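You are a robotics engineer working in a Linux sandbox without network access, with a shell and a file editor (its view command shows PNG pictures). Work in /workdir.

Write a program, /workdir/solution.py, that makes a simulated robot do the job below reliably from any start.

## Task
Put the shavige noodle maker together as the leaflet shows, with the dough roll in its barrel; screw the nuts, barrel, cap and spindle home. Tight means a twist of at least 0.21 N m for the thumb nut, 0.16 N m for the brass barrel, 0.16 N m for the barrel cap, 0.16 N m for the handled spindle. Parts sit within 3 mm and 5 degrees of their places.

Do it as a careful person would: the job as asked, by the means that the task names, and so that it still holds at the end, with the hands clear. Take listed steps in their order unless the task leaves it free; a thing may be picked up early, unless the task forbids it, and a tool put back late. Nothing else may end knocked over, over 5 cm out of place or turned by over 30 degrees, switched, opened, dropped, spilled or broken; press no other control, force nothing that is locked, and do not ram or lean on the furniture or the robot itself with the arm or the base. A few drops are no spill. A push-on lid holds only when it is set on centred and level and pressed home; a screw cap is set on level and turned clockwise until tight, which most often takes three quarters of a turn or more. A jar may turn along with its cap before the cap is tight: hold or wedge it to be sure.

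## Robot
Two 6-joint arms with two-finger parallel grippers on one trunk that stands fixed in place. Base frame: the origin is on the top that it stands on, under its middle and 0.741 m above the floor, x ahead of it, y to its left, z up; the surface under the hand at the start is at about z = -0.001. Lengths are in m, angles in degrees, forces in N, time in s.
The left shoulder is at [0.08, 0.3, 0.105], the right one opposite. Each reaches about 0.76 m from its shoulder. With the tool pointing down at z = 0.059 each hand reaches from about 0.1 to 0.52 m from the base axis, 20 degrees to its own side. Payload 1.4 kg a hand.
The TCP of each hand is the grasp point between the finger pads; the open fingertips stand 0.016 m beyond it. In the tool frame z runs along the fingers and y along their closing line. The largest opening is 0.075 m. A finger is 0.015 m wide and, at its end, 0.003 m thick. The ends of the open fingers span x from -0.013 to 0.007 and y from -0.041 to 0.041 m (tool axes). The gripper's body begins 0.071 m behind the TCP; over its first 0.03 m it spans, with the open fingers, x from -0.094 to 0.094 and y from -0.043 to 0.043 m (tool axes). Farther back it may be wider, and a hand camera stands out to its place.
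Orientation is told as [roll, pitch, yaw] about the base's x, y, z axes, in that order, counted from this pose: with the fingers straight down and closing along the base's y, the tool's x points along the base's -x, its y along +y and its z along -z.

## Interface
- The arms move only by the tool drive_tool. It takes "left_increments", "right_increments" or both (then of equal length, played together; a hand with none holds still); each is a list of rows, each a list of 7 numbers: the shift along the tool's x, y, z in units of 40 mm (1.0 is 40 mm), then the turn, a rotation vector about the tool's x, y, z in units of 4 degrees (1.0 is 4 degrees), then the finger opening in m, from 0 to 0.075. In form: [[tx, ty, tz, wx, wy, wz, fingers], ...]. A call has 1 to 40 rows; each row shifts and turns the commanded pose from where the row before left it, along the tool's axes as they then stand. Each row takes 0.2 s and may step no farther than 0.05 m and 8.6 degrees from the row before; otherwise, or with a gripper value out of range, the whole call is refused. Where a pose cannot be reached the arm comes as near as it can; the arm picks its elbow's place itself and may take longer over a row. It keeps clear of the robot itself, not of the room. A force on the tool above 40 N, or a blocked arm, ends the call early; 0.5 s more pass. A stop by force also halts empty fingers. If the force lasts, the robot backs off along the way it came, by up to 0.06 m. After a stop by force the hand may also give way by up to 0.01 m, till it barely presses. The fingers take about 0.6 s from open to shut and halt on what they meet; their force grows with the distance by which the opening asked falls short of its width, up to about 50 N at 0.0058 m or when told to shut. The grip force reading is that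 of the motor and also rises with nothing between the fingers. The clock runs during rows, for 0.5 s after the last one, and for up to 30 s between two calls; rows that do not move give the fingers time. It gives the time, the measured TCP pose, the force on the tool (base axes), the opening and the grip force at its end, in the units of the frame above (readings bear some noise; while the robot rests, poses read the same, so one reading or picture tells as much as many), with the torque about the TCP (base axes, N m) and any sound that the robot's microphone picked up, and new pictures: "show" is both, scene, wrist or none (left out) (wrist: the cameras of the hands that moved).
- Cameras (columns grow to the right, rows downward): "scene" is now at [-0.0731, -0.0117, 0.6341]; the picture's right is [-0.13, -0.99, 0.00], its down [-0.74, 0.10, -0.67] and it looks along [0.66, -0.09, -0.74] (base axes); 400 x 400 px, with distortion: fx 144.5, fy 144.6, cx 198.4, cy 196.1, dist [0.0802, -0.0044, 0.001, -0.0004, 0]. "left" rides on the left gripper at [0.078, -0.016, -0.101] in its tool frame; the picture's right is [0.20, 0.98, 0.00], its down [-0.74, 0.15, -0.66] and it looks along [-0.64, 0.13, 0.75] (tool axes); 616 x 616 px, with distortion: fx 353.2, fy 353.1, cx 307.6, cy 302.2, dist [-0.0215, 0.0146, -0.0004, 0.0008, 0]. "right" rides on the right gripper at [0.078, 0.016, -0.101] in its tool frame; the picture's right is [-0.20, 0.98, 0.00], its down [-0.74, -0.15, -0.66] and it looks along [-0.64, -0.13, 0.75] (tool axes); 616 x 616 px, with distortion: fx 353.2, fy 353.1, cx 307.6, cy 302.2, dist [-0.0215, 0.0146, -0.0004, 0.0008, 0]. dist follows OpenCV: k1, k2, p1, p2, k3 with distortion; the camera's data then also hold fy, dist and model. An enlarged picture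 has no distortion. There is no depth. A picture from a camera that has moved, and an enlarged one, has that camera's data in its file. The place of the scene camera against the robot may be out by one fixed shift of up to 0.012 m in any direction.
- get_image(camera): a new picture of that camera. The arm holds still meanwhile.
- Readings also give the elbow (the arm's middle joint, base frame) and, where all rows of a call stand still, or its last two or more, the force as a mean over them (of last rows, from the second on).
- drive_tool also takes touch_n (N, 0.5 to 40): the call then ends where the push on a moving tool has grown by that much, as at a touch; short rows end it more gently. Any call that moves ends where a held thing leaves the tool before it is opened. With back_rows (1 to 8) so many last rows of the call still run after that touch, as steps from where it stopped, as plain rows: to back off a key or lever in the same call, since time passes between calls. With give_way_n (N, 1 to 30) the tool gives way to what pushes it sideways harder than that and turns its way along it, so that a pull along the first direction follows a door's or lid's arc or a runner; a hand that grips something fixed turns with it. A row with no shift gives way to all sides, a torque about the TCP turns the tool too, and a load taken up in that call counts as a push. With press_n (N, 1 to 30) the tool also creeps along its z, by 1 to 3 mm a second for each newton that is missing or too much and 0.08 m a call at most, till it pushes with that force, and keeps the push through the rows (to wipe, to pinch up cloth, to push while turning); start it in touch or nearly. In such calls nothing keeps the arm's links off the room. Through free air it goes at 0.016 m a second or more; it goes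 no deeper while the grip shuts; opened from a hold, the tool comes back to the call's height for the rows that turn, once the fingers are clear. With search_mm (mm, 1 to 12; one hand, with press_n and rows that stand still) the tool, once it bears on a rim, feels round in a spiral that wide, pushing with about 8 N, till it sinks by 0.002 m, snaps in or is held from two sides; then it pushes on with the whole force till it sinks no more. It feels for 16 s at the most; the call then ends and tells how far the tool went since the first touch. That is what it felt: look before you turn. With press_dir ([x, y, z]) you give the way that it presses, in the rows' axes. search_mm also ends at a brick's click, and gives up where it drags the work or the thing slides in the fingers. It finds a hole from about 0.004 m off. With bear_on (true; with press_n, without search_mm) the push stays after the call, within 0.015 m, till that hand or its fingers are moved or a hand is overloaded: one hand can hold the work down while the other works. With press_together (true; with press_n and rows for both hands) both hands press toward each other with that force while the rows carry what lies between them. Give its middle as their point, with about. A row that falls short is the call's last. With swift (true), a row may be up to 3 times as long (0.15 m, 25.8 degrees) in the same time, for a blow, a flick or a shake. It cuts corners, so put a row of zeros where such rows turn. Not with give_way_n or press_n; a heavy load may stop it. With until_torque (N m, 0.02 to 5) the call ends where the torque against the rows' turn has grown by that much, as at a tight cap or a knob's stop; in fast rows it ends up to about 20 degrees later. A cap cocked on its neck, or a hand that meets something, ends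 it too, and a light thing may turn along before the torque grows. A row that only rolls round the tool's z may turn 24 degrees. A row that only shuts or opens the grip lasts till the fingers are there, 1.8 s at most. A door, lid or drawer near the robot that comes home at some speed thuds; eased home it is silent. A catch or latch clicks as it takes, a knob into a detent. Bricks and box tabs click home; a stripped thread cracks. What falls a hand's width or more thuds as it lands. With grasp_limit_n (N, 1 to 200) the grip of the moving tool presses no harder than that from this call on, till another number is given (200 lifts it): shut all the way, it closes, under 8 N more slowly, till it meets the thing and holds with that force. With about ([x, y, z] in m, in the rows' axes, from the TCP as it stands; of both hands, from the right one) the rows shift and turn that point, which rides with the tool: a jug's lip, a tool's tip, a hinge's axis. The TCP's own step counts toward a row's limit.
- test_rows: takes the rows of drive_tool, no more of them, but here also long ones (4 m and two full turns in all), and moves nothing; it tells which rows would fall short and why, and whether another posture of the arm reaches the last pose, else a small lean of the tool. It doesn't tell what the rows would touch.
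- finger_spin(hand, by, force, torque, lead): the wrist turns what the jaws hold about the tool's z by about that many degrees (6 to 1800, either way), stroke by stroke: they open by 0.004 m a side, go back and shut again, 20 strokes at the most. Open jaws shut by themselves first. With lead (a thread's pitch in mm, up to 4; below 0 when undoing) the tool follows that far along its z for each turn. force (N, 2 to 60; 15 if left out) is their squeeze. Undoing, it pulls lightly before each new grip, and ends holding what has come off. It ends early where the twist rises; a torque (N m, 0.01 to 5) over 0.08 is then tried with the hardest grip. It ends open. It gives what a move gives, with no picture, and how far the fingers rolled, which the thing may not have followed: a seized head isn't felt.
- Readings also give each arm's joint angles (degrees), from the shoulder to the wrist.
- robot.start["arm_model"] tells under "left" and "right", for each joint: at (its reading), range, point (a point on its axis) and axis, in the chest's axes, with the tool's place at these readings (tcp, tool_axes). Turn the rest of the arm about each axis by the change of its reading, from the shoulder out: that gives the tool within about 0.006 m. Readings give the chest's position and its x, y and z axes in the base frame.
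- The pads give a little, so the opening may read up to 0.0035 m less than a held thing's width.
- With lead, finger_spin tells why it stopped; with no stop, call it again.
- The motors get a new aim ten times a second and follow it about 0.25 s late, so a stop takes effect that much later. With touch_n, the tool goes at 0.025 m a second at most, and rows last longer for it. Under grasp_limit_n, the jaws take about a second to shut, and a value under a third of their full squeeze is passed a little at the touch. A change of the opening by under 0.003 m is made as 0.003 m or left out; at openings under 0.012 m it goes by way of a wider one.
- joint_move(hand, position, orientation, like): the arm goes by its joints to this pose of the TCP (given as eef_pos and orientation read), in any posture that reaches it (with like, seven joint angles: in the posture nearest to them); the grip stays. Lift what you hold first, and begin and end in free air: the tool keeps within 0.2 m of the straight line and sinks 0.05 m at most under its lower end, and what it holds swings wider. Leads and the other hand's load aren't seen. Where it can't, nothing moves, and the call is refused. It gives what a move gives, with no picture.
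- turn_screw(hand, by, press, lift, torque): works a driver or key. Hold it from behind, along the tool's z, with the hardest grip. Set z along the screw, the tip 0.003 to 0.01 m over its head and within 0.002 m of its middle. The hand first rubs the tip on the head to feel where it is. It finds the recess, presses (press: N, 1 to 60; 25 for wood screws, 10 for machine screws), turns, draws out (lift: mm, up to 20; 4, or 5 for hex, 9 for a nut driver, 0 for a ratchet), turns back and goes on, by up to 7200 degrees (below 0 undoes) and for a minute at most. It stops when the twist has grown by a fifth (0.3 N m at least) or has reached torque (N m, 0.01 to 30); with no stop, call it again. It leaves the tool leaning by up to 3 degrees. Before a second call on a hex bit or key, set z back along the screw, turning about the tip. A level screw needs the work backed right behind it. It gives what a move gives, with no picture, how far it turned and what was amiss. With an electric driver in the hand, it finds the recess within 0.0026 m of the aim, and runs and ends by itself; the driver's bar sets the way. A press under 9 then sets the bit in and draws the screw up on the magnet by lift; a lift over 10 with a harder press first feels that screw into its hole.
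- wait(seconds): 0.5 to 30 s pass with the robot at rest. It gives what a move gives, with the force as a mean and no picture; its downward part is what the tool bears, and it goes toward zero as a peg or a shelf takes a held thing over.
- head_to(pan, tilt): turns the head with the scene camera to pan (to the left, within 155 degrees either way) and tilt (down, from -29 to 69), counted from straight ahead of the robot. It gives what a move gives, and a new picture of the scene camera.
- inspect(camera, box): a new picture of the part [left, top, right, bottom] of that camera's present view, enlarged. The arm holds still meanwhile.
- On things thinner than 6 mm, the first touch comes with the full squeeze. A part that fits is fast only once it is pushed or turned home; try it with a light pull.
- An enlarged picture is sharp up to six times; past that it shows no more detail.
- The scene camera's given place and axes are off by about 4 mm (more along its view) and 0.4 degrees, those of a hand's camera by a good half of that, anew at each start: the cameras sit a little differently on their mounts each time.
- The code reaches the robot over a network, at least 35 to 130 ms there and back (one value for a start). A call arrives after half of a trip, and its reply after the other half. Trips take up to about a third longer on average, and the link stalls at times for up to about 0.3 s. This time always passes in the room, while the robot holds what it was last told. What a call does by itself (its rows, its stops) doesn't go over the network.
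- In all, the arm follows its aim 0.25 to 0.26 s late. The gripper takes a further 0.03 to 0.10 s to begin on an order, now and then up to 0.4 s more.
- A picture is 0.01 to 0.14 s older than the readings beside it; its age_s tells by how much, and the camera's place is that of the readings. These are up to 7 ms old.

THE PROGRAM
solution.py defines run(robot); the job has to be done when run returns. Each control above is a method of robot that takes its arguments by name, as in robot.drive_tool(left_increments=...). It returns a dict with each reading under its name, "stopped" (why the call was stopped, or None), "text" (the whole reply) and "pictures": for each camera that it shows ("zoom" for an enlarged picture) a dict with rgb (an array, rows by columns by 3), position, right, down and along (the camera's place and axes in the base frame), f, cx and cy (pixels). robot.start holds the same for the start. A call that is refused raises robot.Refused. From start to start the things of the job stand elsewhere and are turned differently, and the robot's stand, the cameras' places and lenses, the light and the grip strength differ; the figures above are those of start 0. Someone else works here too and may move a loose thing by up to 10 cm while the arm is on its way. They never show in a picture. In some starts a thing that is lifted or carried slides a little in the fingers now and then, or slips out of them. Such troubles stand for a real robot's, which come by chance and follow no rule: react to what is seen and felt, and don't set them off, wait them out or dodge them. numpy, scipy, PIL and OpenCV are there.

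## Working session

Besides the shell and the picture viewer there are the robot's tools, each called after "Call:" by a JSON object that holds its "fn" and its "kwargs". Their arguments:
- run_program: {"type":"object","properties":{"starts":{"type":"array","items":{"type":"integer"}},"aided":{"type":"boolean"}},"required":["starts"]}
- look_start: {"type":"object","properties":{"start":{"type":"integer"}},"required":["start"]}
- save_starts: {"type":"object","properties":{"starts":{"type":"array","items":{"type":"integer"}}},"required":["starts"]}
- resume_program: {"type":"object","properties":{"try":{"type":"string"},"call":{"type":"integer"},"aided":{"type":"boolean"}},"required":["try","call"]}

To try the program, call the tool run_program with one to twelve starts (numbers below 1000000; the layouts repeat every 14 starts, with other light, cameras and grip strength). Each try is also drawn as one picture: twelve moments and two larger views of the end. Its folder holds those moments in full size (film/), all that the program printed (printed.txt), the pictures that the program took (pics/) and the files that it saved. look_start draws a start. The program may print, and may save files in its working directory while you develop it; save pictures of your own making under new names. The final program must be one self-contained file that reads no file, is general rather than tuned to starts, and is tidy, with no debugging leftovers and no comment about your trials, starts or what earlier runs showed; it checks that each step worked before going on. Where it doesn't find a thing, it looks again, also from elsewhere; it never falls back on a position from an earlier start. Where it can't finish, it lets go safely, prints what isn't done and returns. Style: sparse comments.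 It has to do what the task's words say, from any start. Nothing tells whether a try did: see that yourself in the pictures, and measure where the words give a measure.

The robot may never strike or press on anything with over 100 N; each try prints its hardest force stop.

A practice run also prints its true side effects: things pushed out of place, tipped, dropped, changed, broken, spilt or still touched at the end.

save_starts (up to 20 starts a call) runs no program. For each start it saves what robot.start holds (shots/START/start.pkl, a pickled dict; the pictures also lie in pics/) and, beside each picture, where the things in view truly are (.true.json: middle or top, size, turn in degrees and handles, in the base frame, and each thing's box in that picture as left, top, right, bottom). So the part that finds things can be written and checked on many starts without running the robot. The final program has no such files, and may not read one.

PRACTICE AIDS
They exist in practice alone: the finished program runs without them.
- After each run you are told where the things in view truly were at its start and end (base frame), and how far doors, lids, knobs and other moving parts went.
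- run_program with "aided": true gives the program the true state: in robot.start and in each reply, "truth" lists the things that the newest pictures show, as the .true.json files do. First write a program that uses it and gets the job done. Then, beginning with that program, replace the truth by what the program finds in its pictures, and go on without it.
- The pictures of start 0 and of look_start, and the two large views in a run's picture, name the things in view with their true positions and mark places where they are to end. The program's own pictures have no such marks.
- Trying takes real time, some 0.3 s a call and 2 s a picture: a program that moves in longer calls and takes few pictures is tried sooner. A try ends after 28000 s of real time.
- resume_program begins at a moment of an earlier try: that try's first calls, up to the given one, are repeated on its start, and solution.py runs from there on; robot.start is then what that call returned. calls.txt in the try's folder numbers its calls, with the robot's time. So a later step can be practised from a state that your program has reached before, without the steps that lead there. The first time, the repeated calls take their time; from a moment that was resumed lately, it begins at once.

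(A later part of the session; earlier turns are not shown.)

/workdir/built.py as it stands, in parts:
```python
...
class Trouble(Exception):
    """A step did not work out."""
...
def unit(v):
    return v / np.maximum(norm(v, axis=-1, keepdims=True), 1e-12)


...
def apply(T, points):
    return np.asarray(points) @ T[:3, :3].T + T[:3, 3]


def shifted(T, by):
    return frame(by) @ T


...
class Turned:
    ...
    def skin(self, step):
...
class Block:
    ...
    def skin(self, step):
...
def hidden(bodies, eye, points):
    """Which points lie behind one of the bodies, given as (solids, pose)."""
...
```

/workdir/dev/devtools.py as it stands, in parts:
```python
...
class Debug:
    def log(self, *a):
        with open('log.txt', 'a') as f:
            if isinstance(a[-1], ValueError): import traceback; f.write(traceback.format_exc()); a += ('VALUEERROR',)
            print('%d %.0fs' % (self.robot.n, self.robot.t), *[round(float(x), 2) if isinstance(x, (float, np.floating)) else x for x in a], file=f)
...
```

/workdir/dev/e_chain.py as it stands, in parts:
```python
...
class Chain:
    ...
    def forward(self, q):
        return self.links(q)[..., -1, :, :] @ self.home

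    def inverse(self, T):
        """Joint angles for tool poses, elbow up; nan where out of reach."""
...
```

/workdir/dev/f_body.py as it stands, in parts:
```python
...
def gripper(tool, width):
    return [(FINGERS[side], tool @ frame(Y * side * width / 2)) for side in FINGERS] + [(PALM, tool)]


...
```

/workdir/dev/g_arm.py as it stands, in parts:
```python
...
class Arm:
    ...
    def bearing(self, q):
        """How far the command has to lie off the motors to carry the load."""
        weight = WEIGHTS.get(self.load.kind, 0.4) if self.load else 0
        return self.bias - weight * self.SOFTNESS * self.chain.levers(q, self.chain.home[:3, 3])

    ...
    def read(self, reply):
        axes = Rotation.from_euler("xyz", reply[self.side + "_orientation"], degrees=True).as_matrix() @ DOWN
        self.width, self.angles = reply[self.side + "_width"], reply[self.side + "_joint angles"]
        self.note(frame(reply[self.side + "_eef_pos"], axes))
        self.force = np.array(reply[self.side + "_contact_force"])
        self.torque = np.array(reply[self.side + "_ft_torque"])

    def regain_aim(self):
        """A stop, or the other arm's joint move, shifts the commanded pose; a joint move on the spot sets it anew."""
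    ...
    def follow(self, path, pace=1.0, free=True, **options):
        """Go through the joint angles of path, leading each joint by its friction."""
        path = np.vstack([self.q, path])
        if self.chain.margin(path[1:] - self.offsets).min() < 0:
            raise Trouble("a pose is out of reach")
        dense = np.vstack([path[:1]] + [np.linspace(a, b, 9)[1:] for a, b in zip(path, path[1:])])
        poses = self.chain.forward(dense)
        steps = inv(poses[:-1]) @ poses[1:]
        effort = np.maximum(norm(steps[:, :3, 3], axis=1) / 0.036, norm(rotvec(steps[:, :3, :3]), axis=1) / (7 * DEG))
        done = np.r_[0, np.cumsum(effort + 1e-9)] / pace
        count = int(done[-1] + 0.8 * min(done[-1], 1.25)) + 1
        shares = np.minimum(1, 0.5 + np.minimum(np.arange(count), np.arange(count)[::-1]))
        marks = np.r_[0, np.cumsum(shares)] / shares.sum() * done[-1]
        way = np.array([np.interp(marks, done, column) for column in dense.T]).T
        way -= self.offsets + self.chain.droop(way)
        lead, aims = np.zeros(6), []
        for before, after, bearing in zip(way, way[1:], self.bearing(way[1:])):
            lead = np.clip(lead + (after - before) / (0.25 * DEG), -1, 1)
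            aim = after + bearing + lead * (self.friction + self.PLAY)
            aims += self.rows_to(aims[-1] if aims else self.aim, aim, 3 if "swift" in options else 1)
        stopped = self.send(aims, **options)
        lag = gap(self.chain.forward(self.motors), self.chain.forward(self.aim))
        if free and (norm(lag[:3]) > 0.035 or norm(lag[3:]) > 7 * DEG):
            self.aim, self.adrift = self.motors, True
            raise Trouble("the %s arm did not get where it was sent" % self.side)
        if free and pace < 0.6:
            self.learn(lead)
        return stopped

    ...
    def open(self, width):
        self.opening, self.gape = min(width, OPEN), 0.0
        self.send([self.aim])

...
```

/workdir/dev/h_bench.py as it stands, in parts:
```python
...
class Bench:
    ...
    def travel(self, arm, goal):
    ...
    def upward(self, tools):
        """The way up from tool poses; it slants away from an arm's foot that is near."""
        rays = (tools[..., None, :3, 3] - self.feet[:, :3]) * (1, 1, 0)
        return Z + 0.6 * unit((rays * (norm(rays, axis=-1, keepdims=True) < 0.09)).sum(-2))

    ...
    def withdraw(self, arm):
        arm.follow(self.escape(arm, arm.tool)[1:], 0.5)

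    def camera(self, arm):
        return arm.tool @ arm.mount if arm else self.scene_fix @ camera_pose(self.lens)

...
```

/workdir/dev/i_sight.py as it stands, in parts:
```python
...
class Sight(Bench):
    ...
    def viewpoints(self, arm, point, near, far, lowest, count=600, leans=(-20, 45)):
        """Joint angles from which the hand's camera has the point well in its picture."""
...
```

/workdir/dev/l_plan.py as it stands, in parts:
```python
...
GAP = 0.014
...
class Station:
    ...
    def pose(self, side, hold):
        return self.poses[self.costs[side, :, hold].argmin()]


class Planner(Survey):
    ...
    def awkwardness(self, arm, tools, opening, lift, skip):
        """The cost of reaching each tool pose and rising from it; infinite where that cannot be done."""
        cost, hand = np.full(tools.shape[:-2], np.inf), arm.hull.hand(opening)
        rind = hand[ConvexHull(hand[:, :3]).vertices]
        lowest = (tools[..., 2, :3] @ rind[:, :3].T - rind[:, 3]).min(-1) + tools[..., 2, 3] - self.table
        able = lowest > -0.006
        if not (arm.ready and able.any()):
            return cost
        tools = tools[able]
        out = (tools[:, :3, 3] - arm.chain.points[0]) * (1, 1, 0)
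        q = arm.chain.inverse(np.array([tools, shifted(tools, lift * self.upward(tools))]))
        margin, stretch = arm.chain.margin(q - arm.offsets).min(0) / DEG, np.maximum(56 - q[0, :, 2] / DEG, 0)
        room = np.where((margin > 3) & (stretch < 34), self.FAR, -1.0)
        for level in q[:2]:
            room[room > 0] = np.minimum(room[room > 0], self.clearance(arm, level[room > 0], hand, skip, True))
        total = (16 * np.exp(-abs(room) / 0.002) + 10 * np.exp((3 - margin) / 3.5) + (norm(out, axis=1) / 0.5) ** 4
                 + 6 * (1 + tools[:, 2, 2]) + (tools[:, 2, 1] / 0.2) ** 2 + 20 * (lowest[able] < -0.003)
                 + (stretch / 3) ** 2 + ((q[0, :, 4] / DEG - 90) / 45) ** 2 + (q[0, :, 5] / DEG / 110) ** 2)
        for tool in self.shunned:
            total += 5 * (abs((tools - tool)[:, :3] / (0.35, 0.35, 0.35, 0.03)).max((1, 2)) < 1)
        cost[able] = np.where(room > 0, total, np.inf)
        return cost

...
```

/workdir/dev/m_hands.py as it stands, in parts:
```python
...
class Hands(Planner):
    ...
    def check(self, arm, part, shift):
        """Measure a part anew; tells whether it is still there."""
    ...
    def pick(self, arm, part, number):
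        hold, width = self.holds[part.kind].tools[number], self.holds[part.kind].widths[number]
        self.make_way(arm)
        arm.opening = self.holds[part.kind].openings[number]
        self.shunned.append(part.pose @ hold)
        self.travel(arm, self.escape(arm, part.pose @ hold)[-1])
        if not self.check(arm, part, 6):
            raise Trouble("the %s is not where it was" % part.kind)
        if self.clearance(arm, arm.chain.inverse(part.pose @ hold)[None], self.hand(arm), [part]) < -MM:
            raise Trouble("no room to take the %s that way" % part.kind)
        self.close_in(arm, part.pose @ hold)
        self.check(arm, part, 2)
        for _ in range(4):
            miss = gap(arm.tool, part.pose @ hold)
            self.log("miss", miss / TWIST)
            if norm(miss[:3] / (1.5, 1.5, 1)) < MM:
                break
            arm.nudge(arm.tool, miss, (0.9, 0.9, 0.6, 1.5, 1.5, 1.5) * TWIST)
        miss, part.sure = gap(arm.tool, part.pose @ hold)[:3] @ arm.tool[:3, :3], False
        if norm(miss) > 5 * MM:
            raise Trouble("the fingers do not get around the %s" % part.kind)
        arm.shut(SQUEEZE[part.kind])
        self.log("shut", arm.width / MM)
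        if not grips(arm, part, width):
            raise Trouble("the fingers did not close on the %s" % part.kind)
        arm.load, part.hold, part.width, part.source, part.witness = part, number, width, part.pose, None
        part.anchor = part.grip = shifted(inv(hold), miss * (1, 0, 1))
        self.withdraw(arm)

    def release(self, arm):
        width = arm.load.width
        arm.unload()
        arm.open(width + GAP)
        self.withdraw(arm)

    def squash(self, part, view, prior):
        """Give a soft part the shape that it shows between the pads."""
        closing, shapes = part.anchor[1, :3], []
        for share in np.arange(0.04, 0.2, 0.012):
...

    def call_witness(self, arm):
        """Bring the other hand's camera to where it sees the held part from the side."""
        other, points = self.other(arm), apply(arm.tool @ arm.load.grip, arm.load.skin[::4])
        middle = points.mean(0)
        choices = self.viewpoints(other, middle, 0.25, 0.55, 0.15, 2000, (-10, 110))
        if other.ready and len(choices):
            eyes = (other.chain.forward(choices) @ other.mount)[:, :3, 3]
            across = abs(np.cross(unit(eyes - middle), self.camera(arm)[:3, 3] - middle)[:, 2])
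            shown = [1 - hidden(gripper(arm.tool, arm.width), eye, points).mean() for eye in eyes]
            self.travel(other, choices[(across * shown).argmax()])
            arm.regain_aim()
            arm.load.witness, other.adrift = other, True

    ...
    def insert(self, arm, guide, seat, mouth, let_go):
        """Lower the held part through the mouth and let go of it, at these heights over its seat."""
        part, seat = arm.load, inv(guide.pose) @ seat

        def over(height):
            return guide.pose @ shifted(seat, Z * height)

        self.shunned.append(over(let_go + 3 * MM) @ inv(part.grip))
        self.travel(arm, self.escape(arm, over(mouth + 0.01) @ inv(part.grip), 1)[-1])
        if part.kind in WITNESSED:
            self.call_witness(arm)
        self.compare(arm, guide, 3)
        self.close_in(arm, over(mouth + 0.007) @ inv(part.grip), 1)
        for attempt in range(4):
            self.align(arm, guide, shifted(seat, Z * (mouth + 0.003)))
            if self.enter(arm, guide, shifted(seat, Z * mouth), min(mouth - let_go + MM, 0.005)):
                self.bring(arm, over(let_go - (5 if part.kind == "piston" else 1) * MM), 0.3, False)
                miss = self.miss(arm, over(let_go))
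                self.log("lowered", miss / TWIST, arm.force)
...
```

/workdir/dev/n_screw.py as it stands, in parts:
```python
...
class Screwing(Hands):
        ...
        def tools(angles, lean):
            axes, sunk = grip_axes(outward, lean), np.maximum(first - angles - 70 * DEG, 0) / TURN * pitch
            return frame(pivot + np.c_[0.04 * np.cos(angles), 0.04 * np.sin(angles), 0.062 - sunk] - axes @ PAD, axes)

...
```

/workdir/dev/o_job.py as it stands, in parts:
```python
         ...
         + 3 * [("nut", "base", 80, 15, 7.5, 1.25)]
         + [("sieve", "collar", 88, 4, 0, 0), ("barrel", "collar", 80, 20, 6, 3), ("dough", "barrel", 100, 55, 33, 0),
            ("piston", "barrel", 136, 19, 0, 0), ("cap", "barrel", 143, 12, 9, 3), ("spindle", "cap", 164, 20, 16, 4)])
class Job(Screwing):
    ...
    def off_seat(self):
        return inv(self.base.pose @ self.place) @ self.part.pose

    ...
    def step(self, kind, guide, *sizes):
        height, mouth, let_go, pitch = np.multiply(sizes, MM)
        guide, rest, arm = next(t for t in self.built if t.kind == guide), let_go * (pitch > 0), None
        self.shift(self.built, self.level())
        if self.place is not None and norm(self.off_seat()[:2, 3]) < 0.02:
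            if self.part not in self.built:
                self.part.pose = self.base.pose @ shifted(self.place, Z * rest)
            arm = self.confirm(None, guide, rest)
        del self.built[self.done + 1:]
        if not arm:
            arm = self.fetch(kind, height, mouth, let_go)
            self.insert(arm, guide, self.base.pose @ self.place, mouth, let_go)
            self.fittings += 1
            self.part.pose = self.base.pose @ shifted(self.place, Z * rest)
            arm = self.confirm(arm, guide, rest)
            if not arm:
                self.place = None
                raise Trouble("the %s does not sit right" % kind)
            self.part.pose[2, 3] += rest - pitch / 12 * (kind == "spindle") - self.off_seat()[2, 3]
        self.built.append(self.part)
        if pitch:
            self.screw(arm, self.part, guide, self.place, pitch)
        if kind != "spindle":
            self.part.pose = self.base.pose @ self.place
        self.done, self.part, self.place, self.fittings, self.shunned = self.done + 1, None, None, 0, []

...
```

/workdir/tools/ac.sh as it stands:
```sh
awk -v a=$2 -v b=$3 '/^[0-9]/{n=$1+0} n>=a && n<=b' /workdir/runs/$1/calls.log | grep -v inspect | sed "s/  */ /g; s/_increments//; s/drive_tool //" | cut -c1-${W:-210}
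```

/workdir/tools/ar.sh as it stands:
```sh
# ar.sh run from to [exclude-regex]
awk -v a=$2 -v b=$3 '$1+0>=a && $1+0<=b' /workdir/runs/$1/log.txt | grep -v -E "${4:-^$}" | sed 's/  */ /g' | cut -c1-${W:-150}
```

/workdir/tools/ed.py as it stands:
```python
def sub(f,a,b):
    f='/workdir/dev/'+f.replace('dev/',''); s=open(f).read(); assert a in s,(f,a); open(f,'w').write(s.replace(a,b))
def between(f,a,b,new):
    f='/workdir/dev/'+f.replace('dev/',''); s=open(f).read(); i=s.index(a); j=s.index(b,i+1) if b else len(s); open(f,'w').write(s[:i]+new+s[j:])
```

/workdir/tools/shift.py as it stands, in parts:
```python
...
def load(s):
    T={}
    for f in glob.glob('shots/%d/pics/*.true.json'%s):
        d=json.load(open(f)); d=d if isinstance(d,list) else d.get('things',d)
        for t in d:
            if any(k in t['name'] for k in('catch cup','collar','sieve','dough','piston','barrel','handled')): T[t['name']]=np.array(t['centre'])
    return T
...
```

```bash
cd /workdir && cat > tools/chk2.py <<'E'
import glob,re,sys
rows=[]
for f in sorted(glob.glob('/workdir/runs/0[4-9]*/log.txt')):
    L=open(f).read().splitlines()
    for i,l in enumerate(L):
        if ' check ' in l and i+1<len(L) and ' miss ' in L[i+1]:
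            p=l.split(); sc=float(p[5]); seen=float(p[7])
            nxt=[m for m in L[i+1:i+8] if 'shut' in m or 'TROUBLE' in m][:2]
            if sc<0.5: print(f.split('/')[-2],p[0],p[3],sc,seen,[ ' '.join(m.split()[2:9]) for m in nxt])
            rows.append(sc)
print(len(rows))
E
python tools/chk2.py; cat tools/show.py; ls runs/061_start110/dbg | sed -n 1,5p
```

```text
042_start23 673 spindle 0.48 0.85 ['shut 15.0']
045_start28 765 spindle 0.49 0.96 ['shut 15.1']
045_start34 669 spindle 0.48 0.62 ['shut 11.3']
050_start47 739 spindle 0.46 0.87 ['shut 14.6']
050_start49 697 spindle 0.48 0.97 ['shut 15.1']
050_start49 712 spindle 0.46 0.64 ['shut 11.1']
054_start56 438 sieve 0.1 1.0 ['shut 0.0', 'TROUBLE the fingers did not close on']
054_start56 703 spindle 0.49 0.93 ['shut 15.2']
054_start58 676 spindle 0.42 0.63 ['shut 11.2']
054_start61 305 nut 0.11 0.98 ['shut 0.0', 'TROUBLE the fingers did not close on']
054_start61 749 spindle 0.46 0.85 ['shut 14.9']
054_start61 768 spindle 0.46 0.64 ['shut 11.2']
054_start65 708 spindle 0.14 0.54 ['shut 0.0', 'TROUBLE the fingers did not close on']
061_start110 756 dough 0.11 1.0 ['shut 0.0', 'TROUBLE the fingers did not close on']
061_start132 703 spindle 0.48 0.92 ['shut 15.0']
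061_start132 722 spindle 0.45 0.64 ['shut 11.0']
061_start68 292 collar 0.13 0.67 ['shut 0.0', 'TROUBLE the fingers did not close on']
061_start68 961 dough 0.19 1.0 ['shut 0.0', 'TROUBLE the fingers did not close on']
061_start68 1233 dough 0.24 1.0 ['shut 0.9', 'TROUBLE the fingers did not close on']
061_start79 712 spindle 0.49 0.62 ['shut 11.2']
542
# show.py run cols size pattern... : overlays of debug fits -> v/a.png
import sys,glob,pickle,os; sys.path.insert(0,'/workdir/dev'); sys.path.insert(0,'/workdir/tools')
from f_body import *
from devtools import overlay, U
from lm import mont
def get(f):
    d=pickle.load(open(f,'rb')); sc=[(s,T) for s,T in zip([FINGERS[-1],FINGERS[1],PALM]*2,d['screens'])]
    v=View(cv2.imdecode(d['jpg'],1),d['f'],d['centre'],d['pose'],sc+[(SHAPES[k],T) for k,T in d['others']])
    return d,v,[Group(SHAPES[k],T) for k,T in d['rel']]
if __name__=='__main__':
    raw='raw' in sys.argv; fs=[f for p in sys.argv[4:] for f in sorted(glob.glob(f'/workdir/runs/{sys.argv[1]}/dbg/*{p}*.pkl'))]; ims=[]
    fs=fs[:int(os.environ.get('N',24))]
    for f in fs:
        d,v,s=get(f); ims.append(overlay(v,[] if raw else [(s,d['fit'])],int(sys.argv[3])))
    mont(ims,int(sys.argv[2]),int(sys.argv[3]),[f.split('/')[-3][9:]+' '+os.path.basename(f)[:-4] for f in fs])
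0039.plan
0039_base_base.pkl
0039_plan.jpg
0046_base_base.pkl
0051_base_base.pkl
```

```bash
cd /workdir && cat > tools/miss.py <<'E'
import glob,re,sys,numpy as np,collections
C=collections.Counter()
for f in sorted(glob.glob('/workdir/runs/0[5-9]*/log.txt')):
    L=open(f).read().splitlines(); cur=[]
    for i,l in enumerate(L):
        if ' miss ' in l:
            if not cur: kind=L[i-1].split()[3]
            cur.append(np.array(l[l.index('[')+1:l.index(']')].split(),float))
        elif cur:
            n=[np.linalg.norm(m[:3]/(1.5,1.5,1)) for m in cur]
            C[(len(cur),n[-1]<1)]+=1
            if n[-1]>2: print(f.split('/')[-2],l.split()[0],kind,[list(m[:3].round(1)) for m in cur].__repr__().replace('np.float64','').replace('(','').replace(')',''))
            cur=[]
print(C)
E
python tools/miss.py; sh tools/ac.sh 061_start68 150 157 | cut -c1-330
```

```text
050_start49 717 spindle [[2.3, 2.1, -1.8], [2.5, 1.5, -1.8], [2.4, 1.4, -1.5], [2.3, 1.3, -1.5]]
050_start55 633 cap [[-1.2, -0.1, 1.5], [1.9, -0.8, 1.1], [-3.3, 0.8, -2.8], [-2.3, 0.0, -1.7]]
054_start58 681 spindle [[-0.7, 2.2, -2.7], [-0.1, 2.0, -3.0], [-0.2, 2.0, -3.0], [-0.1, 1.9, -2.5]]
054_start61 421 nut [[0.3, -1.0, -3.3], [2.6, 1.3, 1.0], [1.1, 0.7, 3.3], [0.7, 0.5, 2.5]]
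054_start61 527 barrel [[-0.7, -0.2, -1.1], [-0.5, -0.1, -1.4], [0.7, -1.3, 2.7], [2.0, -1.1, 1.6]]
054_start61 773 spindle [[1.2, 0.7, -2.8], [1.4, 0.4, -2.8], [1.8, 0.6, -2.5], [1.3, 0.1, -2.6]]
054_start65 180 leg [[-0.2, 1.9, 4.3], [1.0, 2.3, 4.0], [-0.3, -1.6, -4.1], [0.2, 0.7, 2.6]]
061_start110 605 barrel [[-1.4, 0.2, -4.8], [-1.3, 0.4, -4.9], [0.1, 1.5, -3.9], [-1.1, 1.5, -5.8]]
061_start110 652 barrel [[1.2, -0.1, -4.4], [-0.6, 0.9, -4.5], [-0.3, 1.0, -3.6], [-0.5, 0.9, -4.8]]
061_start110 807 dough [[1.7, -1.3, -1.4], [0.5, -2.2, 3.1], [0.8, -1.6, 3.1], [0.8, -1.6, 3.2]]
061_start110 864 piston [[0.8, -0.6, 1.5], [0.6, -0.5, 1.2], [0.5, -0.6, 1.2], [-1.4, 1.1, -2.0]]
Counter({(2, np.True_): 100, (1, np.True_): 79, (3, np.True_): 44, (4, np.False_): 32, (4, np.True_): 17, (2, np.False_): 1})
150 288.3 {'right': 1} None 
 lag [-0.36 -1.15 0.61 -0.89 -0.3 -0.39] [-2.54 -2.07 7.82 -1.41 -0.28 0.11] q [-81. 41. 62. 47. 89. 0.] F [ 2.5 -12.1 2.2]
151 289.9 {'right': 5} None 
 lag [-0.23 0.76 0.82 -1.13 -0.27 -0.14] [-1.4 0.19 -9.83 0.47 -0.09 0.02] q [-82. 42. 71. 37. 88. 0.] F [ 0. -0.8 1.8]
153 291.5 {'right': 1} None 
 lag [-0.09 0.19 0.27 -0.76 -0.05 0.38] [-0.12 -1.53 -2.08 -0.25 -0.28 -0.39] q [-82. 41. 73. 35. 88. 1.] F [ 0.4 -3.2 1.2]
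154 292.3 {'right': 1} None 
 lag [-0.1 -0.02 -0.78 0.24 -0.1 -0.01] [-0.3 -2.86 4.36 -0.54 -0.17 -0.06] q [-82. 41. 73. 36. 88. 1.] F [ 0.2 4.8 -2.5]
155 293.1 {'right': 1} None 
 lag [ 0.05 -0.04 -0.47 -0.68 -0.17 0.04] [ 1.64 -4.77 4.19 -1.15 -0.35 0.08] q [-82. 41. 72. 36. 88. 1.] F [-1.3 2.7 -0.5]
156 294.0 {'right': 1} None 
 lag [-0.19 0.06 -0.37 0.2 0.15 0.01] [-2.01 -1.25 1.31 -0.13 0.11 -0.27] q [-81. 41. 73. 36. 89. 1.] F [ 0.1 5.5 -1.8]
157 295.5 {'right': 4} None 
 lag [ 0.03 -1.03 -0.57 0.61 0.13 0.07] [-0.18 -0.37 11.43 -0.98 -0.07 -0.11] q [-81. 40. 64. 46. 88. 1.] F [ 1.6 -5.1 -0.7]
```

```bash
cd /workdir && sh tools/ar.sh 061_start110 548 700 "arrived|held|target|align"; echo -----; sh tools/ar.sh 061_start68 590 760 "arrived|held|target|align"
```

```text
548 1056s lowered [ 0.08 0.22 0.13 0.16 0.29 -0. ] [ 5.5 -6. 2.2]
551 1058s gauge sieve score 0.95 seen 0.92 [-0.1 -0.21 -0.84 0.29 0.17 0. ]
551 1058s off seat sieve [ 0.05 -0.23 -0.84] 0.33
551 1058s SAVE 9
551 1058s STEP 9 barrel
551 1058s move barrel goal 1 lean -45.0 49.0 cost 110.39 3.11 3.77 0.0
553 1070s check barrel score 0.90 seen 0.97 [-3.74 3.09 0.77 -2.3 0.43 -0.3 ]
553 1070s TROUBLE no room to take the barrel that way
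553 1070s TROUBLE no hand can bring the barrel to its place
590 1116s found barrel 0.94 [ 452.31 -932.26 18.57] [-0.84 0.54 -0.05]
594 1128s examined barrel score 0.78 seen 1.00 [-0.62 0.51 -0.19 -0.32 -0.55 -0.47]
597 1130s examined barrel score 0.79 seen 1.00 [-1.26 0.78 -1.44 0.04 -0.05 -1.09]
597 1130s identify barrel 26.95 [ 451.94 -931.76 17.78] 94.4 [-5. -5. 27. 27. -4. -3.]
597 1130s move barrel goal 1 lean -47.5 49.0 cost 103.73 3.11 4.03 0.0
599 1160s check barrel score 0.90 seen 0.87 [-0.4 1.11 0.56 -1.27 0.86 -0.11]
601 1163s check barrel score 0.90 seen 0.92 [-0.72 -0.36 -2.65 1.58 -0.75 0.05]
601 1163s miss [-1.41 0.15 -4.76 -0.06 0.08 -0.03]
602 1165s miss [-1.32 0.41 -4.9 0.14 0.17 0.04]
603 1166s miss [ 0.1 1.46 -3.9 0.78 0.27 0.64]
604 1166s miss [-1.07 1.47 -5.75 0.75 0.38 0.27]
605 1167s TROUBLE the fingers do not get around the barrel
639 1195s found barrel 0.74 [ 452.66 -932.51 18.23] [-0.84 0.54 -0.06]
641 1205s examined barrel score 0.77 seen 1.00 [-1.24 1.14 -1.03 -0.11 -0.21 -0.49]
643 1207s examined barrel score 0.32 seen 1.00 [-1.04 0.33 -1.22 0.6 0.87 -0.59]
643 1207s identify barrel 26.71 [ 451.68 -931.47 16.79] 94.32 [-5. -5. 27. 27. -6. -4.]
643 1207s move barrel goal 1 lean -47.5 49.0 cost 121.95 3.11 4.03 0.0
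645 1238s check barrel score 0.91 seen 0.98 [-0.93 0.92 -1.04 -0.29 0.41 -0.1 ]
647 1240s check barrel score 0.90 seen 0.99 [-0.28 -0.72 0.22 1.45 -0.96 0.15]
647 1240s miss [ 1.22 -0.11 -4.37 0.24 0.14 0.07]
648 1242s miss [-0.65 0.92 -4.48 0.9 0.84 -0.2 ]
649 1243s miss [-0.34 0.95 -3.63 1.1 0.92 -0.11]
650 1244s miss [-0.47 0.94 -4.85 1.49 0.83 -0.43]
652 1246s shut 48.7
653 1248s TROUBLE the right arm did not get where it was sent
657 1278s set down [ 0.3 -0.25 -2.64 0.07 -0.34 -0.22]
661 1282s check barrel score 0.93 seen 1.00 [ 1.6 0.65 -0.35 0.16 0.13 0. ]
661 1282s move barrel goal 1 lean 15.0 49.0 cost 0.53 0.05 0.52 0.0
663 1298s check barrel score 0.84 seen 1.00 [-0.21 -1.28 -0.65 -0.2 0.01 -0. ]
665 1300s check barrel score 0.84 seen 1.00 [-0.14 0.21 0.45 0.03 -0.13 -0. ]
665 1300s miss [-0.75 -0.6 2.38 -0.14 -0.08 0.02]
666 1302s miss [-0.27 -0.46 2.21 -0.09 -0.23 0.06]
667 1302s miss [-0.34 0.25 -0.89 0.39 -0.13 -0.19]
668 1304s shut 48.4
691 1319s enter [ 0.55 -0.21 5.97 -1.1 -1.08 0. ] [-3.9 2.3 -3.4]
692 1321s lowered [-2.02 2.16 -5.47 0.54 0.65 -0. ] [ 3.2 -2.8 1.3]
-----
590 1008s lowered [ 0.25 -0.14 -0.91 0.11 0.12 -0. ] [ 4.4 -3.7 1.9]
593 1011s gauge sieve score 0.94 seen 0.91 [-0.38 0.11 -0.6 0.24 0.17 0. ]
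593 1011s off seat sieve [-0.37 -0.16 -0.6 ] 0.3
593 1011s SAVE 9
593 1011s STEP 9 barrel
593 1011s move barrel goal 1 lean -45.0 49.0 cost 62.56 3.11 3.78 0.0
595 1023s check barrel score 0.87 seen 1.00 [-0.46 -3.09 -3.64 -2.47 -0.23 0.07]
595 1023s TROUBLE no room to take the barrel that way
595 1023s TROUBLE no hand can bring the barrel to its place
632 1066s found barrel 1.0 [ 454.19 -931.58 17.28] [-0.84 0.54 -0.05]
634 1075s examined barrel score 0.38 seen 1.00 [ 0.07 -0. -1.02 0.28 0.38 -0.71]
638 1079s examined barrel score 0.77 seen 1.00 [-1.56 -1.44 -0.46 -0.17 -0.37 -1.08]
638 1079s identify barrel 25.56 [ 452.89 -932.83 13.8 ] 94.28 [-5. -5. 26. 25. -5. -4.]
638 1079s TROUBLE no hand can bring the barrel to its place
673 1134s found barrel 0.8 [ 455.34 -933.38 16.14] [-0.85 0.53 -0.05]
675 1144s examined barrel score 0.53 seen 1.00 [-1.94 -1.1 -1.97 0.56 0.73 -1.57]
677 1146s examined barrel score 0.41 seen 1.00 [-0.96 -1.05 -1.45 0.39 0.49 -1.35]
677 1146s identify barrel 25.82 [ 453.27 -932.94 14.78] 94.31 [-5. -5. 26. 26. -6. -4.]
677 1146s move barrel goal 1 lean -45.0 49.0 cost 124.32 3.11 3.78 0.0
681 1178s check barrel score 0.88 seen 0.99 [-0.55 1.32 -0.56 -2.32 1.56 -0.23]
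683 1181s check barrel score 0.91 seen 1.00 [ 1.18 0.18 -0.43 -2.02 1.45 -0.15]
683 1181s miss [ 0.89 -0.76 -1.88 -0.09 0.05 0. ]
684 1182s miss [ 0.46 0.55 -2.08 0.52 0.61 0.31]
685 1183s miss [-0.12 0.1 -2.57 0.56 0.55 -0.1 ]
686 1184s miss [-0.41 0.65 -1.24 0.91 0.67 -0.15]
688 1186s shut 48.1
689 1188s TROUBLE the right arm did not get where it was sent
693 1218s set down [ 1.06 0.03 -1.93 -0.19 -0.04 0.07]
697 1221s check barrel score 0.95 seen 1.00 [-1.35 -0.08 -0.19 0.26 0.14 -0. ]
697 1221s move barrel goal 1 lean 15.0 49.0 cost 0.54 0.05 0.52 0.0
699 1237s check barrel score 0.81 seen 1.00 [-0.09 -1.77 -1.21 -0.25 -0.01 -0. ]
701 1239s check barrel score 0.80 seen 1.00 [ 0.65 0.27 0.82 -0.03 -0.19 -0. ]
701 1239s miss [ 1.18 -1.05 1.93 -0.39 -0.28 -0.04]
702 1241s miss [ 0.34 -1.62 1.14 -0.61 -0. -0.13]
703 1242s miss [-0.17 0.58 -0.97 -0.22 0.08 -0.11]
704 1242s miss [ 0.18 -0.44 -0.32 -0.36 0.02 -0.11]
705 1244s shut 48.1
745 1274s found barrel 1.36 [ 171.06 -670.69 26.67] [-0.01 0.01 1. ]
747 1285s examined barrel score 0.84 seen 1.00 [-2.51 0.49 0.27 -0.7 0.8 -0.02]
749 1290s examined barrel score 0.87 seen 1.00 [-1.04 1.96 0.83 0.55 0.48 0. ]
749 1290s identify barrel 23.19 [ 169.1 -668.97 27.27] 0.28 [23. 23. -4. -1. 4. 2.]
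749 1290s move barrel goal 1 lean 15.0 49.0 cost 0.61 0.05 0.52 0.0
751 1306s check barrel score 0.82 seen 1.00 [-0.17 -0.15 -0.05 0.05 -0.19 -0. ]
753 1308s check barrel score 0.79 seen 1.00 [ 0.09 0.45 0.4 -0.01 -0.15 -0. ]
753 1308s miss [ 0.2 -0.19 0.56 -0.41 -0.28 -0.07]
754 1310s shut 47.8
```

```bash
cd /workdir && sh tools/ar.sh 061_start132 695 740 "arrived|held|target|align|side|cross|grip"; echo ...; sh tools/ar.sh 061_start132 849 960 "arrived|held|target|align|side|cross|grip"; sh tools/ac.sh 061_start132 888 897 | cut -c1-200
```

```text
696 1060s gauge cap score 0.73 seen 1.00 [-0.01 0.19 -0.13 -0.25 0.21 -0. ]
696 1060s height 0.09
697 1060s PEEK end barrel [ 310. -340. 117.] t0
697 1060s SAVE 13
697 1060s STEP 13 spindle
697 1060s move spindle stop 1 lean -30.0 16.6 cost 2.03 3.14 0.52 25.77
700 1082s check spindle score 0.52 seen 1.00 [ 1.32 -1.48 -2.4 -0.17 2.77 -0.29]
703 1086s check spindle score 0.48 seen 0.92 [-0.13 0.01 0.85 -0.63 -1.31 0.11]
703 1086s miss [ 0.34 -1.31 0.62 -0.79 -1.45 0.01]
704 1087s miss [-1.85 1.18 -3.01 -0.14 -1.04 0.3 ]
705 1088s miss [-1.73 1.08 -2.67 -0.17 -1.09 0.34]
706 1088s miss [-0.1 0.11 1.6 -0.37 -1.42 0.15]
708 1090s shut 15.0
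712 1101s set down [ 0.9 0.75 -1.71 0.09 -0.11 0.03]
717 1104s PEEK released barrel [ 310. -340. 117.] t0
718 1104s check spindle score 0.51 seen 1.00 [-0.61 -0.23 0.69 2.58 -0.17 -0.12]
718 1104s move spindle goal 1 lean 67.5 12.0 cost 1.36 3.06 11.46 0.0
720 1128s check spindle score 0.49 seen 0.69 [-1.21 -2.23 -5.61 -0.53 -4.79 0.27]
722 1130s check spindle score 0.45 seen 0.64 [ 1.29 -0.07 -1.62 0.43 -1.19 0.68]
722 1130s miss [ 0.99 -0.44 -2.37 0.57 -1.31 0.92]
723 1132s miss [ 1.01 -0.55 -2.13 0.69 -0.83 0.19]
724 1132s miss [ 1. -0.5 -1.92 0.51 -0.78 -0.27]
725 1133s miss [ 0.63 -0.58 -1.76 0.6 -0.84 -0.51]
727 1135s shut 11.0
...
851 1190s TROUBLE the spindle does not go in
858 1220s set down [ 0.48 1.14 -3.68 -0.14 0.31 0.02]
863 1224s PEEK released barrel [ 310. -340. 117.] t0
864 1224s check spindle score 0.45 seen 0.69 [ 0.17 -3.6 -3.97 4.55 0.67 -0.77]
864 1224s move spindle goal 1 lean 90.0 12.0 cost 2.91 3.12 14.93 0.0
866 1245s check spindle score 0.59 seen 0.94 [-1.66 0.53 8.72 -7.51 -3.93 -0.06]
868 1247s check spindle score 0.52 seen 0.75 [ 0.3 -0.52 -2.21 2.54 0.78 0.03]
868 1247s miss [ 1.48 -1.66 -0.85 2.43 1.01 0.06]
869 1249s miss [ 1.71 0.62 2.16 0.42 -0.2 -0.18]
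870 1250s miss [-1.17 0.63 -0.3 -0.26 -0.01 -0.11]
871 1251s shut 11.0
888 1270s enter [-0.05 0.03 3.92 -0.1 -0.71 0. ] [-5.5 3.1 -3.2]
889 1271s lowered [-0.27 -0.27 -0.29 -0.18 -0.01 0. ] [ 3.1 -2.3 1.9]
893 1276s TROUBLE the right arm did not get where it was sent
894 1278s TROUBLE the right arm did not get where it was sent
895 1279s TROUBLE stopped in row 2 (right hand): the force on the tool passed its limit at 41 N (the readings are from after the stop); the commanded 
896 1280s TROUBLE the right arm did not get where it was sent
901 1290s TROUBLE the cap is not where it was
903 1292s work 0.7 [ 5.64 17.65 0.56 0.21 0.05 7.13]
905 1295s gauge spindle score 0.74 seen 1.00 [ -0.16 0.08 0.48 -0.28 -0.47 -16.81]
905 1295s off seat spindle [-0.02 -0.18 16.48] 0.57
905 1295s height 16.48
908 1301s crank 0.0 -0.4 [-3.9 -0.6 -4.5]
909 1302s crank 9.89 3.49 [-3.6 0.8 -2.6]
910 1303s crank 36.87 6.52 [-3.5 1.4 -3.3]
911 1304s crank 64.65 8.74 [-4.2 3.6 -4.4]
912 1306s crank 94.27 9.12 [3.5 3.1 3.2]
913 1307s crank 127.31 6.08 [4.6 0. 5.5]
914 1308s crank 154.4 8.99 [2.7 1.3 1.3]
915 1309s crank 184.46 8.93 [ 3.1 -1.5 4.1]
916 1310s crank 218.41 4.97 [ 0.2 -1.3 -0.9]
917 1312s crank 246.06 7.33 [ 2. -3.8 2.6]
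918 1313s crank 278.87 4.51 [-3.3 -2.3 -3.1]
919 1314s crank 307.24 6.15 [-3.8 -1.6 -4.5]
920 1315s crank 337.6 5.79 [-4.6 -1.3 -3.1]
921 1316s crank 366.54 6.85 [-2.9 -0.2 -2.9]
922 1318s crank 397.45 5.93 [-5.1 0.6 -4.3]
923 1319s crank 422.92 10.47 [-2.7 2.4 -2.4]
924 1320s crank 453.6 9.78 [4.3 1.9 4.5]
925 1321s crank 487.95 5.43 [-0.7 1.5 -2.7]
926 1322s crank 515.34 8.04 [3.9 0.6 2.8]
927 1324s crank 542.66 10.73 [ 3.2 -2.2 3.1]
928 1325s crank 578.16 5.22 [ 1.7 -0.6 0.4]
929 1326s crank 607.39 5.99 [ 1.7 -4.1 4. ]
930 1327s crank 640.01 3.37 [-1.2 -2.4 -1.9]
931 1328s crank 668.95 4.44 [-3.4 -2.3 -2.2]
932 1329s crank 698.32 5.07 [-5.4 -2.2 -6. ]
933 1331s crank 727.62 5.77 [-3.7 0.2 -3.3]
934 1332s crank 755.9 7.48 [-3.4 2.1 -2.4]
935 1333s crank 785.41 7.97 [-3.7 2.6 -3. ]
936 1334s crank 812.99 10.39 [3. 2.7 5.6]
937 1335s crank 844.23 9.15 [4.4 2. 3.5]
938 1337s crank 874.87 8.52 [3.3 1.5 2.4]
939 1338s crank 900.59 12.79 [ 3.6 -0.9 5.5]
940 1339s crank 936.37 7.02 [ 0.2 -0.6 0. ]
941 1340s crank 968.5 4.89 [ 1.4 -3.4 3.3]
942 1342s crank 999.86 3.53 [-3.7 -4.2 -3.8]
943 1343s crank 1028.47 4.92 [-2. -2.3 -2.6]
944 1344s crank 1056.76 6.63 [-3.7 -0.3 -1.5]
945 1345s crank 1087.62 5.76 [-3.3 1. -2.1]
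946 1346s crank 1116.59 6.79 [-3.6 1.7 -3.4]
947 1348s crank 1143.7 9.69 [-2.6 1.9 -2.7]
948 1349s crank 1172.75 10.64 [5.6 0.6 3.9]
949 1350s crank 1205.43 7.95 [3.2 0.5 3.7]
950 1351s crank 1234.11 9.28 [ 4.6 -1.1 5.7]
951 1352s crank 1264.36 9.02 [ 3. -0.8 2.1]
952 1354s crank 1294.32 9.07 [ 2.1 -2.3 3.8]
953 1355s crank 1325.98 7.4 [ 2. -2.9 3.8]
954 1356s crank 1337.83 8.05 [ 0.3 -3.2 0.7]
955 1357s crank 1352.05 6.34 [-1.3 -2.5 -1. ]
956 1358s crank 1367.4 3.49 [-4. -1.9 -3.8]
957 1359s crank 1378.32 5.06 [-3.2 -2.9 -2.5]
958 1360s crank 1389.44 6.45 [-0.6 -2.6 2.1]
959 1361s crank 1394.84 13.55 [-5.4 -2.5 -1. ]
960 1362s crank 1397.95 22.94 [-7. -3.8 0.2]
889 1270.9 {'right': 1} None 
 lag [-0.02 -0.94 0.51 -2.3 0.2 -0.51] [-0.37 -0.92 8.32 -0.07 -2.54 -0.2 ] q [ 8. -70. 158. 4. 117. 6.] F [ 3.1 -2.3 1.9]
890 1273.5 {'right': 10} None 
 lag [ 0.13 0.44 -0.61 -0.17 0.08 0.61] [ 1.76 1.76 2.79 0.57 -0.74 0.05] q [ 33. -43. 153. -13. 173. 13.] F [-4.5 -1.1 -0.9]
891 1273.5 get_image {'camera': 'right'} None taken
892 1274.6 {'right': 1} None 
 lag [ 0.09 -0.03 -0.54 0.09 -0.25 0.55] [ 1.35 1.56 3.18 0.64 -0.8 0.36] q [ 34. -42. 153. -13. 173. 13.] F [-1.7 -2.4 -1. ]
893 1276.3 {'right': 5} None 
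 lag [-0.12 -1.78 -5.86 -6.97 1.9 -1.19] [ 2.09 0.58 53.61 6.74 -11.69 -1.67] q [ 33. -40. 145. 8. 170. 13.] F [ -5. -3.6 -23.5]
894 1277.9 {'right': 5} None 
 lag [ -0.73 1.15 -10.39 13.07 5.81 14.67] [ -9.65 -12.2 43.62 6.36 -8.8 -6.62] q [ 38. -42. 141. 14. 169. 12.] F [ -3. 0.5 -37.7]
895 1278.8 {'right': 4} stopped in row 2 (right hand): the force on the tool passed its limit at 41 N (the readings are from after the stop); the commanded pose is now the measured one stops so far: 1
 lag [ -1.04 1.91 -13.98 4.56 1.62 -0.88] [ 3.34 -1.51 71.93 3.45 -5.81 -2.28] q [ 38. -41. 142. 19. 166. 12.] F [-5. 2.7 -6.4]
896 1280.5 {'right': 5} None stops so far: 1, the hardest at 41 N
 lag [-0.51 1.85 1.42 3.93 -2.37 -0.45] [ 3.06 2.06 -22.31 -3.95 6.63 1.52] q [ 38. -41. 126. 27. 168. 11.] F [ 0.7 -4.2 -4.1]
897 1281.3 joint_move {'hand': 'left', 'position': [0.37507702568090445, -0.11126544590258854, 0.3115955180245628], 'orientation': [19.297066160173035, -72.42930432050066, -127.82185141411057], 'like'
```

```bash
cd /workdir && grep -h "move spindle goal" runs/04[2-9]*/log.txt runs/05*/log.txt runs/06*/log.txt | awk '{print $6,$8,$9, "cost", $11,$12,$13}' | sort -k2 -n; cat dev/offl.py; cat tools/s47.py; cat tools/dry.py
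```

```text
1 30.0 16.6 cost 10.65 3.13 8.71
1 30.0 16.6 cost 27.33 3.13 24.22
1 37.5 16.6 cost 12.31 3.12 24.44
1 37.5 20.0 cost 1.88 0.08 1.63
1 37.5 20.0 cost 2.42 0.08 1.59
1 37.5 20.0 cost 2.44 0.08 1.59
1 37.5 20.0 cost 3.02 0.08 1.69
0 67.5 12.0 cost 1.41 3.06 8.61
0 67.5 12.0 cost 1.51 3.06 8.8
0 67.5 12.0 cost 1.79 3.06 8.78
0 67.5 12.0 cost 1.84 3.06 8.47
0 67.5 12.0 cost 2.04 3.06 8.49
1 67.5 12.0 cost 1.36 3.06 11.46
1 67.5 12.0 cost 1.44 3.06 10.87
1 67.5 12.0 cost 1.54 3.06 10.45
1 67.5 12.0 cost 1.57 3.06 9.43
1 67.5 12.0 cost 1.58 3.06 8.21
1 67.5 12.0 cost 1.66 3.06 9.34
1 67.5 12.0 cost 1.73 3.06 9.12
1 67.5 12.0 cost 1.74 3.06 12.79
1 67.5 12.0 cost 1.99 3.06 8.11
1 67.5 12.0 cost 2.0 3.06 14.08
1 67.5 12.0 cost 2.4 3.06 9.3
0 75.0 12.0 cost 1.71 3.08 10.52
0 75.0 12.0 cost 2.85 3.08 10.06
1 75.0 12.0 cost 0.69 3.08 10.77
1 75.0 12.0 cost 3.9 3.08 9.27
1 75.0 12.0 cost 4.09 3.08 9.45
1 90.0 12.0 cost 11.46 3.12 15.74
1 90.0 12.0 cost 2.91 3.12 14.93
1 90.0 12.0 cost 4.29 3.12 11.48
1 97.5 12.0 cost 5.05 3.14 12.12
import importlib, glob, os
globals().update(vars(importlib.import_module(sorted(os.path.basename(f)[:-3] for f in glob.glob('/workdir/dev/?_*.py'))[-1])))
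from devtools import *
from fake import Fake
from aid import KIND, all_truth
def wide(a): return a if a.shape[1]==2320 else np.pad(a,[(0,0),(160,160),(0,0)][:a.ndim])
def plan(l):
    d=glob.glob('/workdir/runs/03[01]_start%d'%l)[0]; f,c,p,v=pickle.load(open(d+'/over.pkl','rb')); P=Plan(p[:3,3],-.004); P.rgb=wide(cv2.imread(d+'/over.png')[...,::-1])
    P.valid=wide(np.unpackbits(v).reshape(800,2000)>0)
    return P.finish()
class Quiet:
    def log(s,*a): pass
    debug=debug_plan=save=log
SHIFTS={40:-.4,68:-.4,110:-.4,124:-.4,152:-.4,194:-.4,54:-.1,138:-.1,166:-.1,132:-.3,136:.1}
def world(Cls,n):
    l=n%14; by=Y*SHIFTS.get(n,0)+{68:(-.012,.004,0),132:(.004,0,0)}.get(n,0)
    s=type('W',(Quiet,Cls),{})(Fake(n)); th,s.clutter,s.corner,s.table=pickle.load(open('/workdir/v/world%d.pkl'%l,'rb')); s.corner=s.corner+by
    s.things=[Thing(k,T if k=='plate' else shifted(T,by)) for k,T in th]; s.built=[t for t in s.things if t.kind=='base']
    s.base.pose=frame(s.base.pose[:3,3],rot(Z*heading(s.base.pose[:3,0])))
    d=glob.glob('/workdir/runs/03[01]_start%d'%l)[0]; f,c,p,v=pickle.load(open(d+'/over.pkl','rb')); s.plan=Plan(p[:3,3],-.004); s.plan.valid=wide(np.unpackbits(v).reshape(800,2000)>0)
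    for a in s.arms: a.follow([ASIDE if a.span(ASIDE)<s.SPAN else FOLDED])
    return s
import sys; sys.path.insert(0,'dev')
from offl import *
s=world(Job,5); Debug.restore(s,s.robot,'runs/050_start47/state_13.pkl'); s.holds={k:Holds(k,s.arms[0].hull) for k in BANDS}; s.log=print
p=[t for t in s.things if t.kind=='spindle'][0]; home=p.pose
g=s.goal('spindle',s.base.pose@frame(Z*.164),.02,.016)
for c in (p.centre,[.5555,-.653,.0063]):
    p.pose=home; p.pose=shifted(home,np.array(c)-p.centre); t=time.time(); print(p.centre/MM)
    try: s.next_move(p,s.rest(p,p.pose),g)
    except Trouble as e: print(e)
    print(time.time()-t)
# dry run of the whole job on the kinematic stand-in with perfect vision
import sys,traceback; sys.path.insert(0,'/workdir/dev')
from offl import *
class F: pass
class Dry(Job):
    def look(s,arm,*a): f=F(); f.pose=s.camera(arm); return f
    def cross_check(s,arm,g):
        m=arm.load.centre; a,b=(unit(s.camera(x)[:3,3]-m) for x in (arm,arm.load.witness)); s.wit='wit az%.0f el%.0f d%.2f'%(abs(wrap(heading(a)-heading(b)))/DEG,np.arcsin(b[2])/DEG,norm(s.camera(arm.load.witness)[:3,3]-m))
    wit='NO WITNESS'
    def match(s,t,view,prior,guesses=(),anchor=None,thorough=0):
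        f=F(); f.pose=t.pose.copy(); f.score=f.seen=1.; return f
    def pick(s,arm,part,n): s.robot.grip=s.holds[part.kind].widths[n]-.001; super().pick(arm,part,n)
    def embrace(s,arc,*a): s.robot.grip=arc.band[2]*MM-.001; super().embrace(arc,*a)
    def tighten(s,arc,kind,pitch): arc.arm.shut(50); arc.sweep(arc.yaw-20*DEG,.7,pitch); arc.strain(.4); return True
Arm.FRICTION=Arm.PLAY=Arm.SOFTNESS=np.zeros(6)
import m_hands; m_hands.trace_thread=lambda p,*a:p
for l in map(int,sys.argv[1:]):
    t0=time.time(); s=world(Dry,l); out=[]
    s.log=lambda *a: a[0]=='move' and (abs(a[5])>35 or a[2]=='stop') and out.append('%s%s %s l%d'%(a[1][:4],'*' if a[2]=='stop' else '','LR'[a[3]],a[5])) or a[0]=='wrench' and out.append(str(np.round(a[2:])))
    for k,p in (('sieve',(.143,-.377)),('piston',(.138,-.402))):
        if s.missing([k]): s.things.append(Thing(k,frame((p[0],p[1]+SHIFTS.get(l,0),s.table))))
    try:
        for st in STEPS:
            try: s.step(*st)
            except Trouble as e:
                out.append(str(e))
                for t in s.things: t.sure=True
                s.step(*st)
        s.clear_hands()
    except Exception: print(traceback.format_exc()[-900:])
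    print(l,' | '.join(out),s.wit,'cpu %.0fs sim %.0fs calls %d'%(time.time()-t0,s.robot.t,s.robot.n))
```

```bash
cd /workdir && cp -r dev bak/dev_ctx14_0 && python - <<'E'
import sys; sys.path.insert(0,'tools')
from ed import *
sub('m_hands.py','''        self.check(arm, part, 2)
        for _ in range(4):
            miss = gap(arm.tool, part.pose @ hold)
            self.log("miss", miss / TWIST)
            if norm(miss[:3] / (1.5, 1.5, 1)) < MM:
                break
''','''        if not self.check(arm, part, 2):
            raise Trouble("the %s has been moved" % part.kind)
        for slack in (1, 1, 1, 1.5, 2, 2.5):
            miss = gap(arm.tool, part.pose @ hold)
            self.log("miss", miss / TWIST)
            if norm(miss[:3] / (1.5, 1.5, 1)) < slack * MM:
                break
''')
sub('m_hands.py','''        arm.open(width + GAP)
        self.withdraw(arm)
''','''        arm.open(width + GAP)
        if arm.width < arm.opening - 4 * MM:
            # Fingers that are wedged in the work would carry it off.
            arm.open(arm.width - 3 * MM)
        self.withdraw(arm)
''')
between('m_hands.py','    def call_witness','    def cross_check','''    def call_witness(self, arm, guide):
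        """Bring the other hand's camera to where it sees the held part and the guide from the side."""
        other, points = self.other(arm), apply(arm.tool @ arm.load.grip, arm.load.skin[::4])
        middle = points.mean(0)
        choices = self.viewpoints(other, middle, 0.25, 0.55, 0.15, 2000, (-10, 110))
        if other.ready and len(choices):
            cameras = other.chain.forward(choices) @ other.mount
            eyes, rays = cameras[:, :3, 3], inv(cameras) @ guide.pose[:, 3]
            across = abs(np.cross(unit(eyes - middle), self.camera(arm)[:3, 3] - middle)[:, 2])
            shown = [1 - hidden(gripper(arm.tool, arm.width), eye, points).mean() for eye in eyes]
            framed = abs(rays[:, :2]).max(1) < 0.68 * rays[:, 2]
            self.travel(other, choices[(across * shown * (0.1 + framed)).argmax()])
            arm.regain_aim()
            arm.load.witness, other.adrift = other, True

''')
sub('m_hands.py','self.call_witness(arm)','self.call_witness(arm, guide)')
sub('o_job.py','100, 55, 33, 0','100, 55, 38, 0')
sub('o_job.py','norm(self.off_seat()[:2, 3]) < 0.02','norm(self.off_seat()[:2, 3]) < 0.06')
sub('g_arm.py','self.chain.forward(self.motors), self.chain.forward(self.aim))','self.chain.forward(self.motors), self.chain.forward(self.aim - self.bearing(self.q)))')
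sub('l_plan.py','''        q = arm.chain.inverse(np.array([tools, shifted(tools, lift * self.upward(tools))]))
''','''        backed = shifted(tools, -0.045 * tools[:, :3, 2] * (tools[:, 2, 2:3] > -0.5))
        q = arm.chain.inverse(np.array([tools, shifted(tools, lift * self.upward(tools)), backed]))
''')
sub('l_plan.py','The cost of reaching each tool pose and rising from it;','The cost of reaching each tool pose and leaving it;')
E
grep -h "gauge dough" runs/0[45-9]*/log.txt | awk '{print $6,$8}' | sort -n | head -12 | tr '\n' ';'; cat tools/mc.py
```

```text
0.73 0.13;0.86 0.31;0.86 0.32;0.86 0.36;0.87 0.31;0.88 0.31;0.89 0.40;0.90 0.33;0.90 0.34;0.91 0.15;0.92 0.18;0.92 0.28;# can each part be picked at all, when jittered or moved by up to 10 cm?
import sys; sys.path.insert(0,'/workdir/dev')
from offl import *
for l in map(int,sys.argv[1:]):
    s=world(Job,l); rng=np.random.default_rng(l); out=[]
    for kind,guide,h,*_ in STEPS:
        ps=[t for t in s.things if t.kind==kind and t not in s.built]
        if not ps: continue
        p=min(ps,key=lambda p:(s.rest(p,p.pose).best+s.holds[kind].costs).min()); home=p.pose; res=[[],[]]
        if kind=='spindle' and home[2,2]<.5:
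            T=resting(kind,86,heading(home[:3,2])/DEG); home=shifted(T,np.r_[(p.centre-apply(T,p.middle))[:2],s.table])
        for mode in (0,1):
            for _ in range(300):
                if len(res[mode])>=(24 if kind=='spindle' else 8): break
                if mode:
                    if kind=='spindle' and home[2,2]>.5: break
                    a=rng.uniform(0,7); d=rng.uniform(.03,.1); p.pose=shifted(home,d*np.array([np.cos(a),np.sin(a),0]))
                    b=np.insert(apply(p.pose,p.skin),3,0,1)[None]
                    if s.room(b,[p])<.025 or min(norm(p.centre[:2]-a.chain.points[0][:2]) for a in s.arms)>.62 or p.centre[0]<.03 or norm(p.centre[:2])<.12: continue
                else: p.pose=home
                p.pose=nudged(p.pose,rng.normal(0,1,6)*(2,2,1.5,1,1,1)*TWIST)
                c=(s.rest(p,p.pose).best+s.holds[kind].costs).min(); res[mode].append((c,p.centre))
        for mode in (0,1):
            bad=[c for v,c in res[mode] if v==np.inf]
            if bad: out.append('%s %s %d/%d %s'%(kind,('jit','mov')[mode],len(bad),len(res[mode]),bad[0][:2]))
        n=sum(t.kind==kind for t in s.built); p.pose=s.base.pose@shifted(STUDS[n] if kind in('leg','nut') else np.eye(4),Z*h*MM); s.built.append(p)
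    print(l,' | '.join(out))
```

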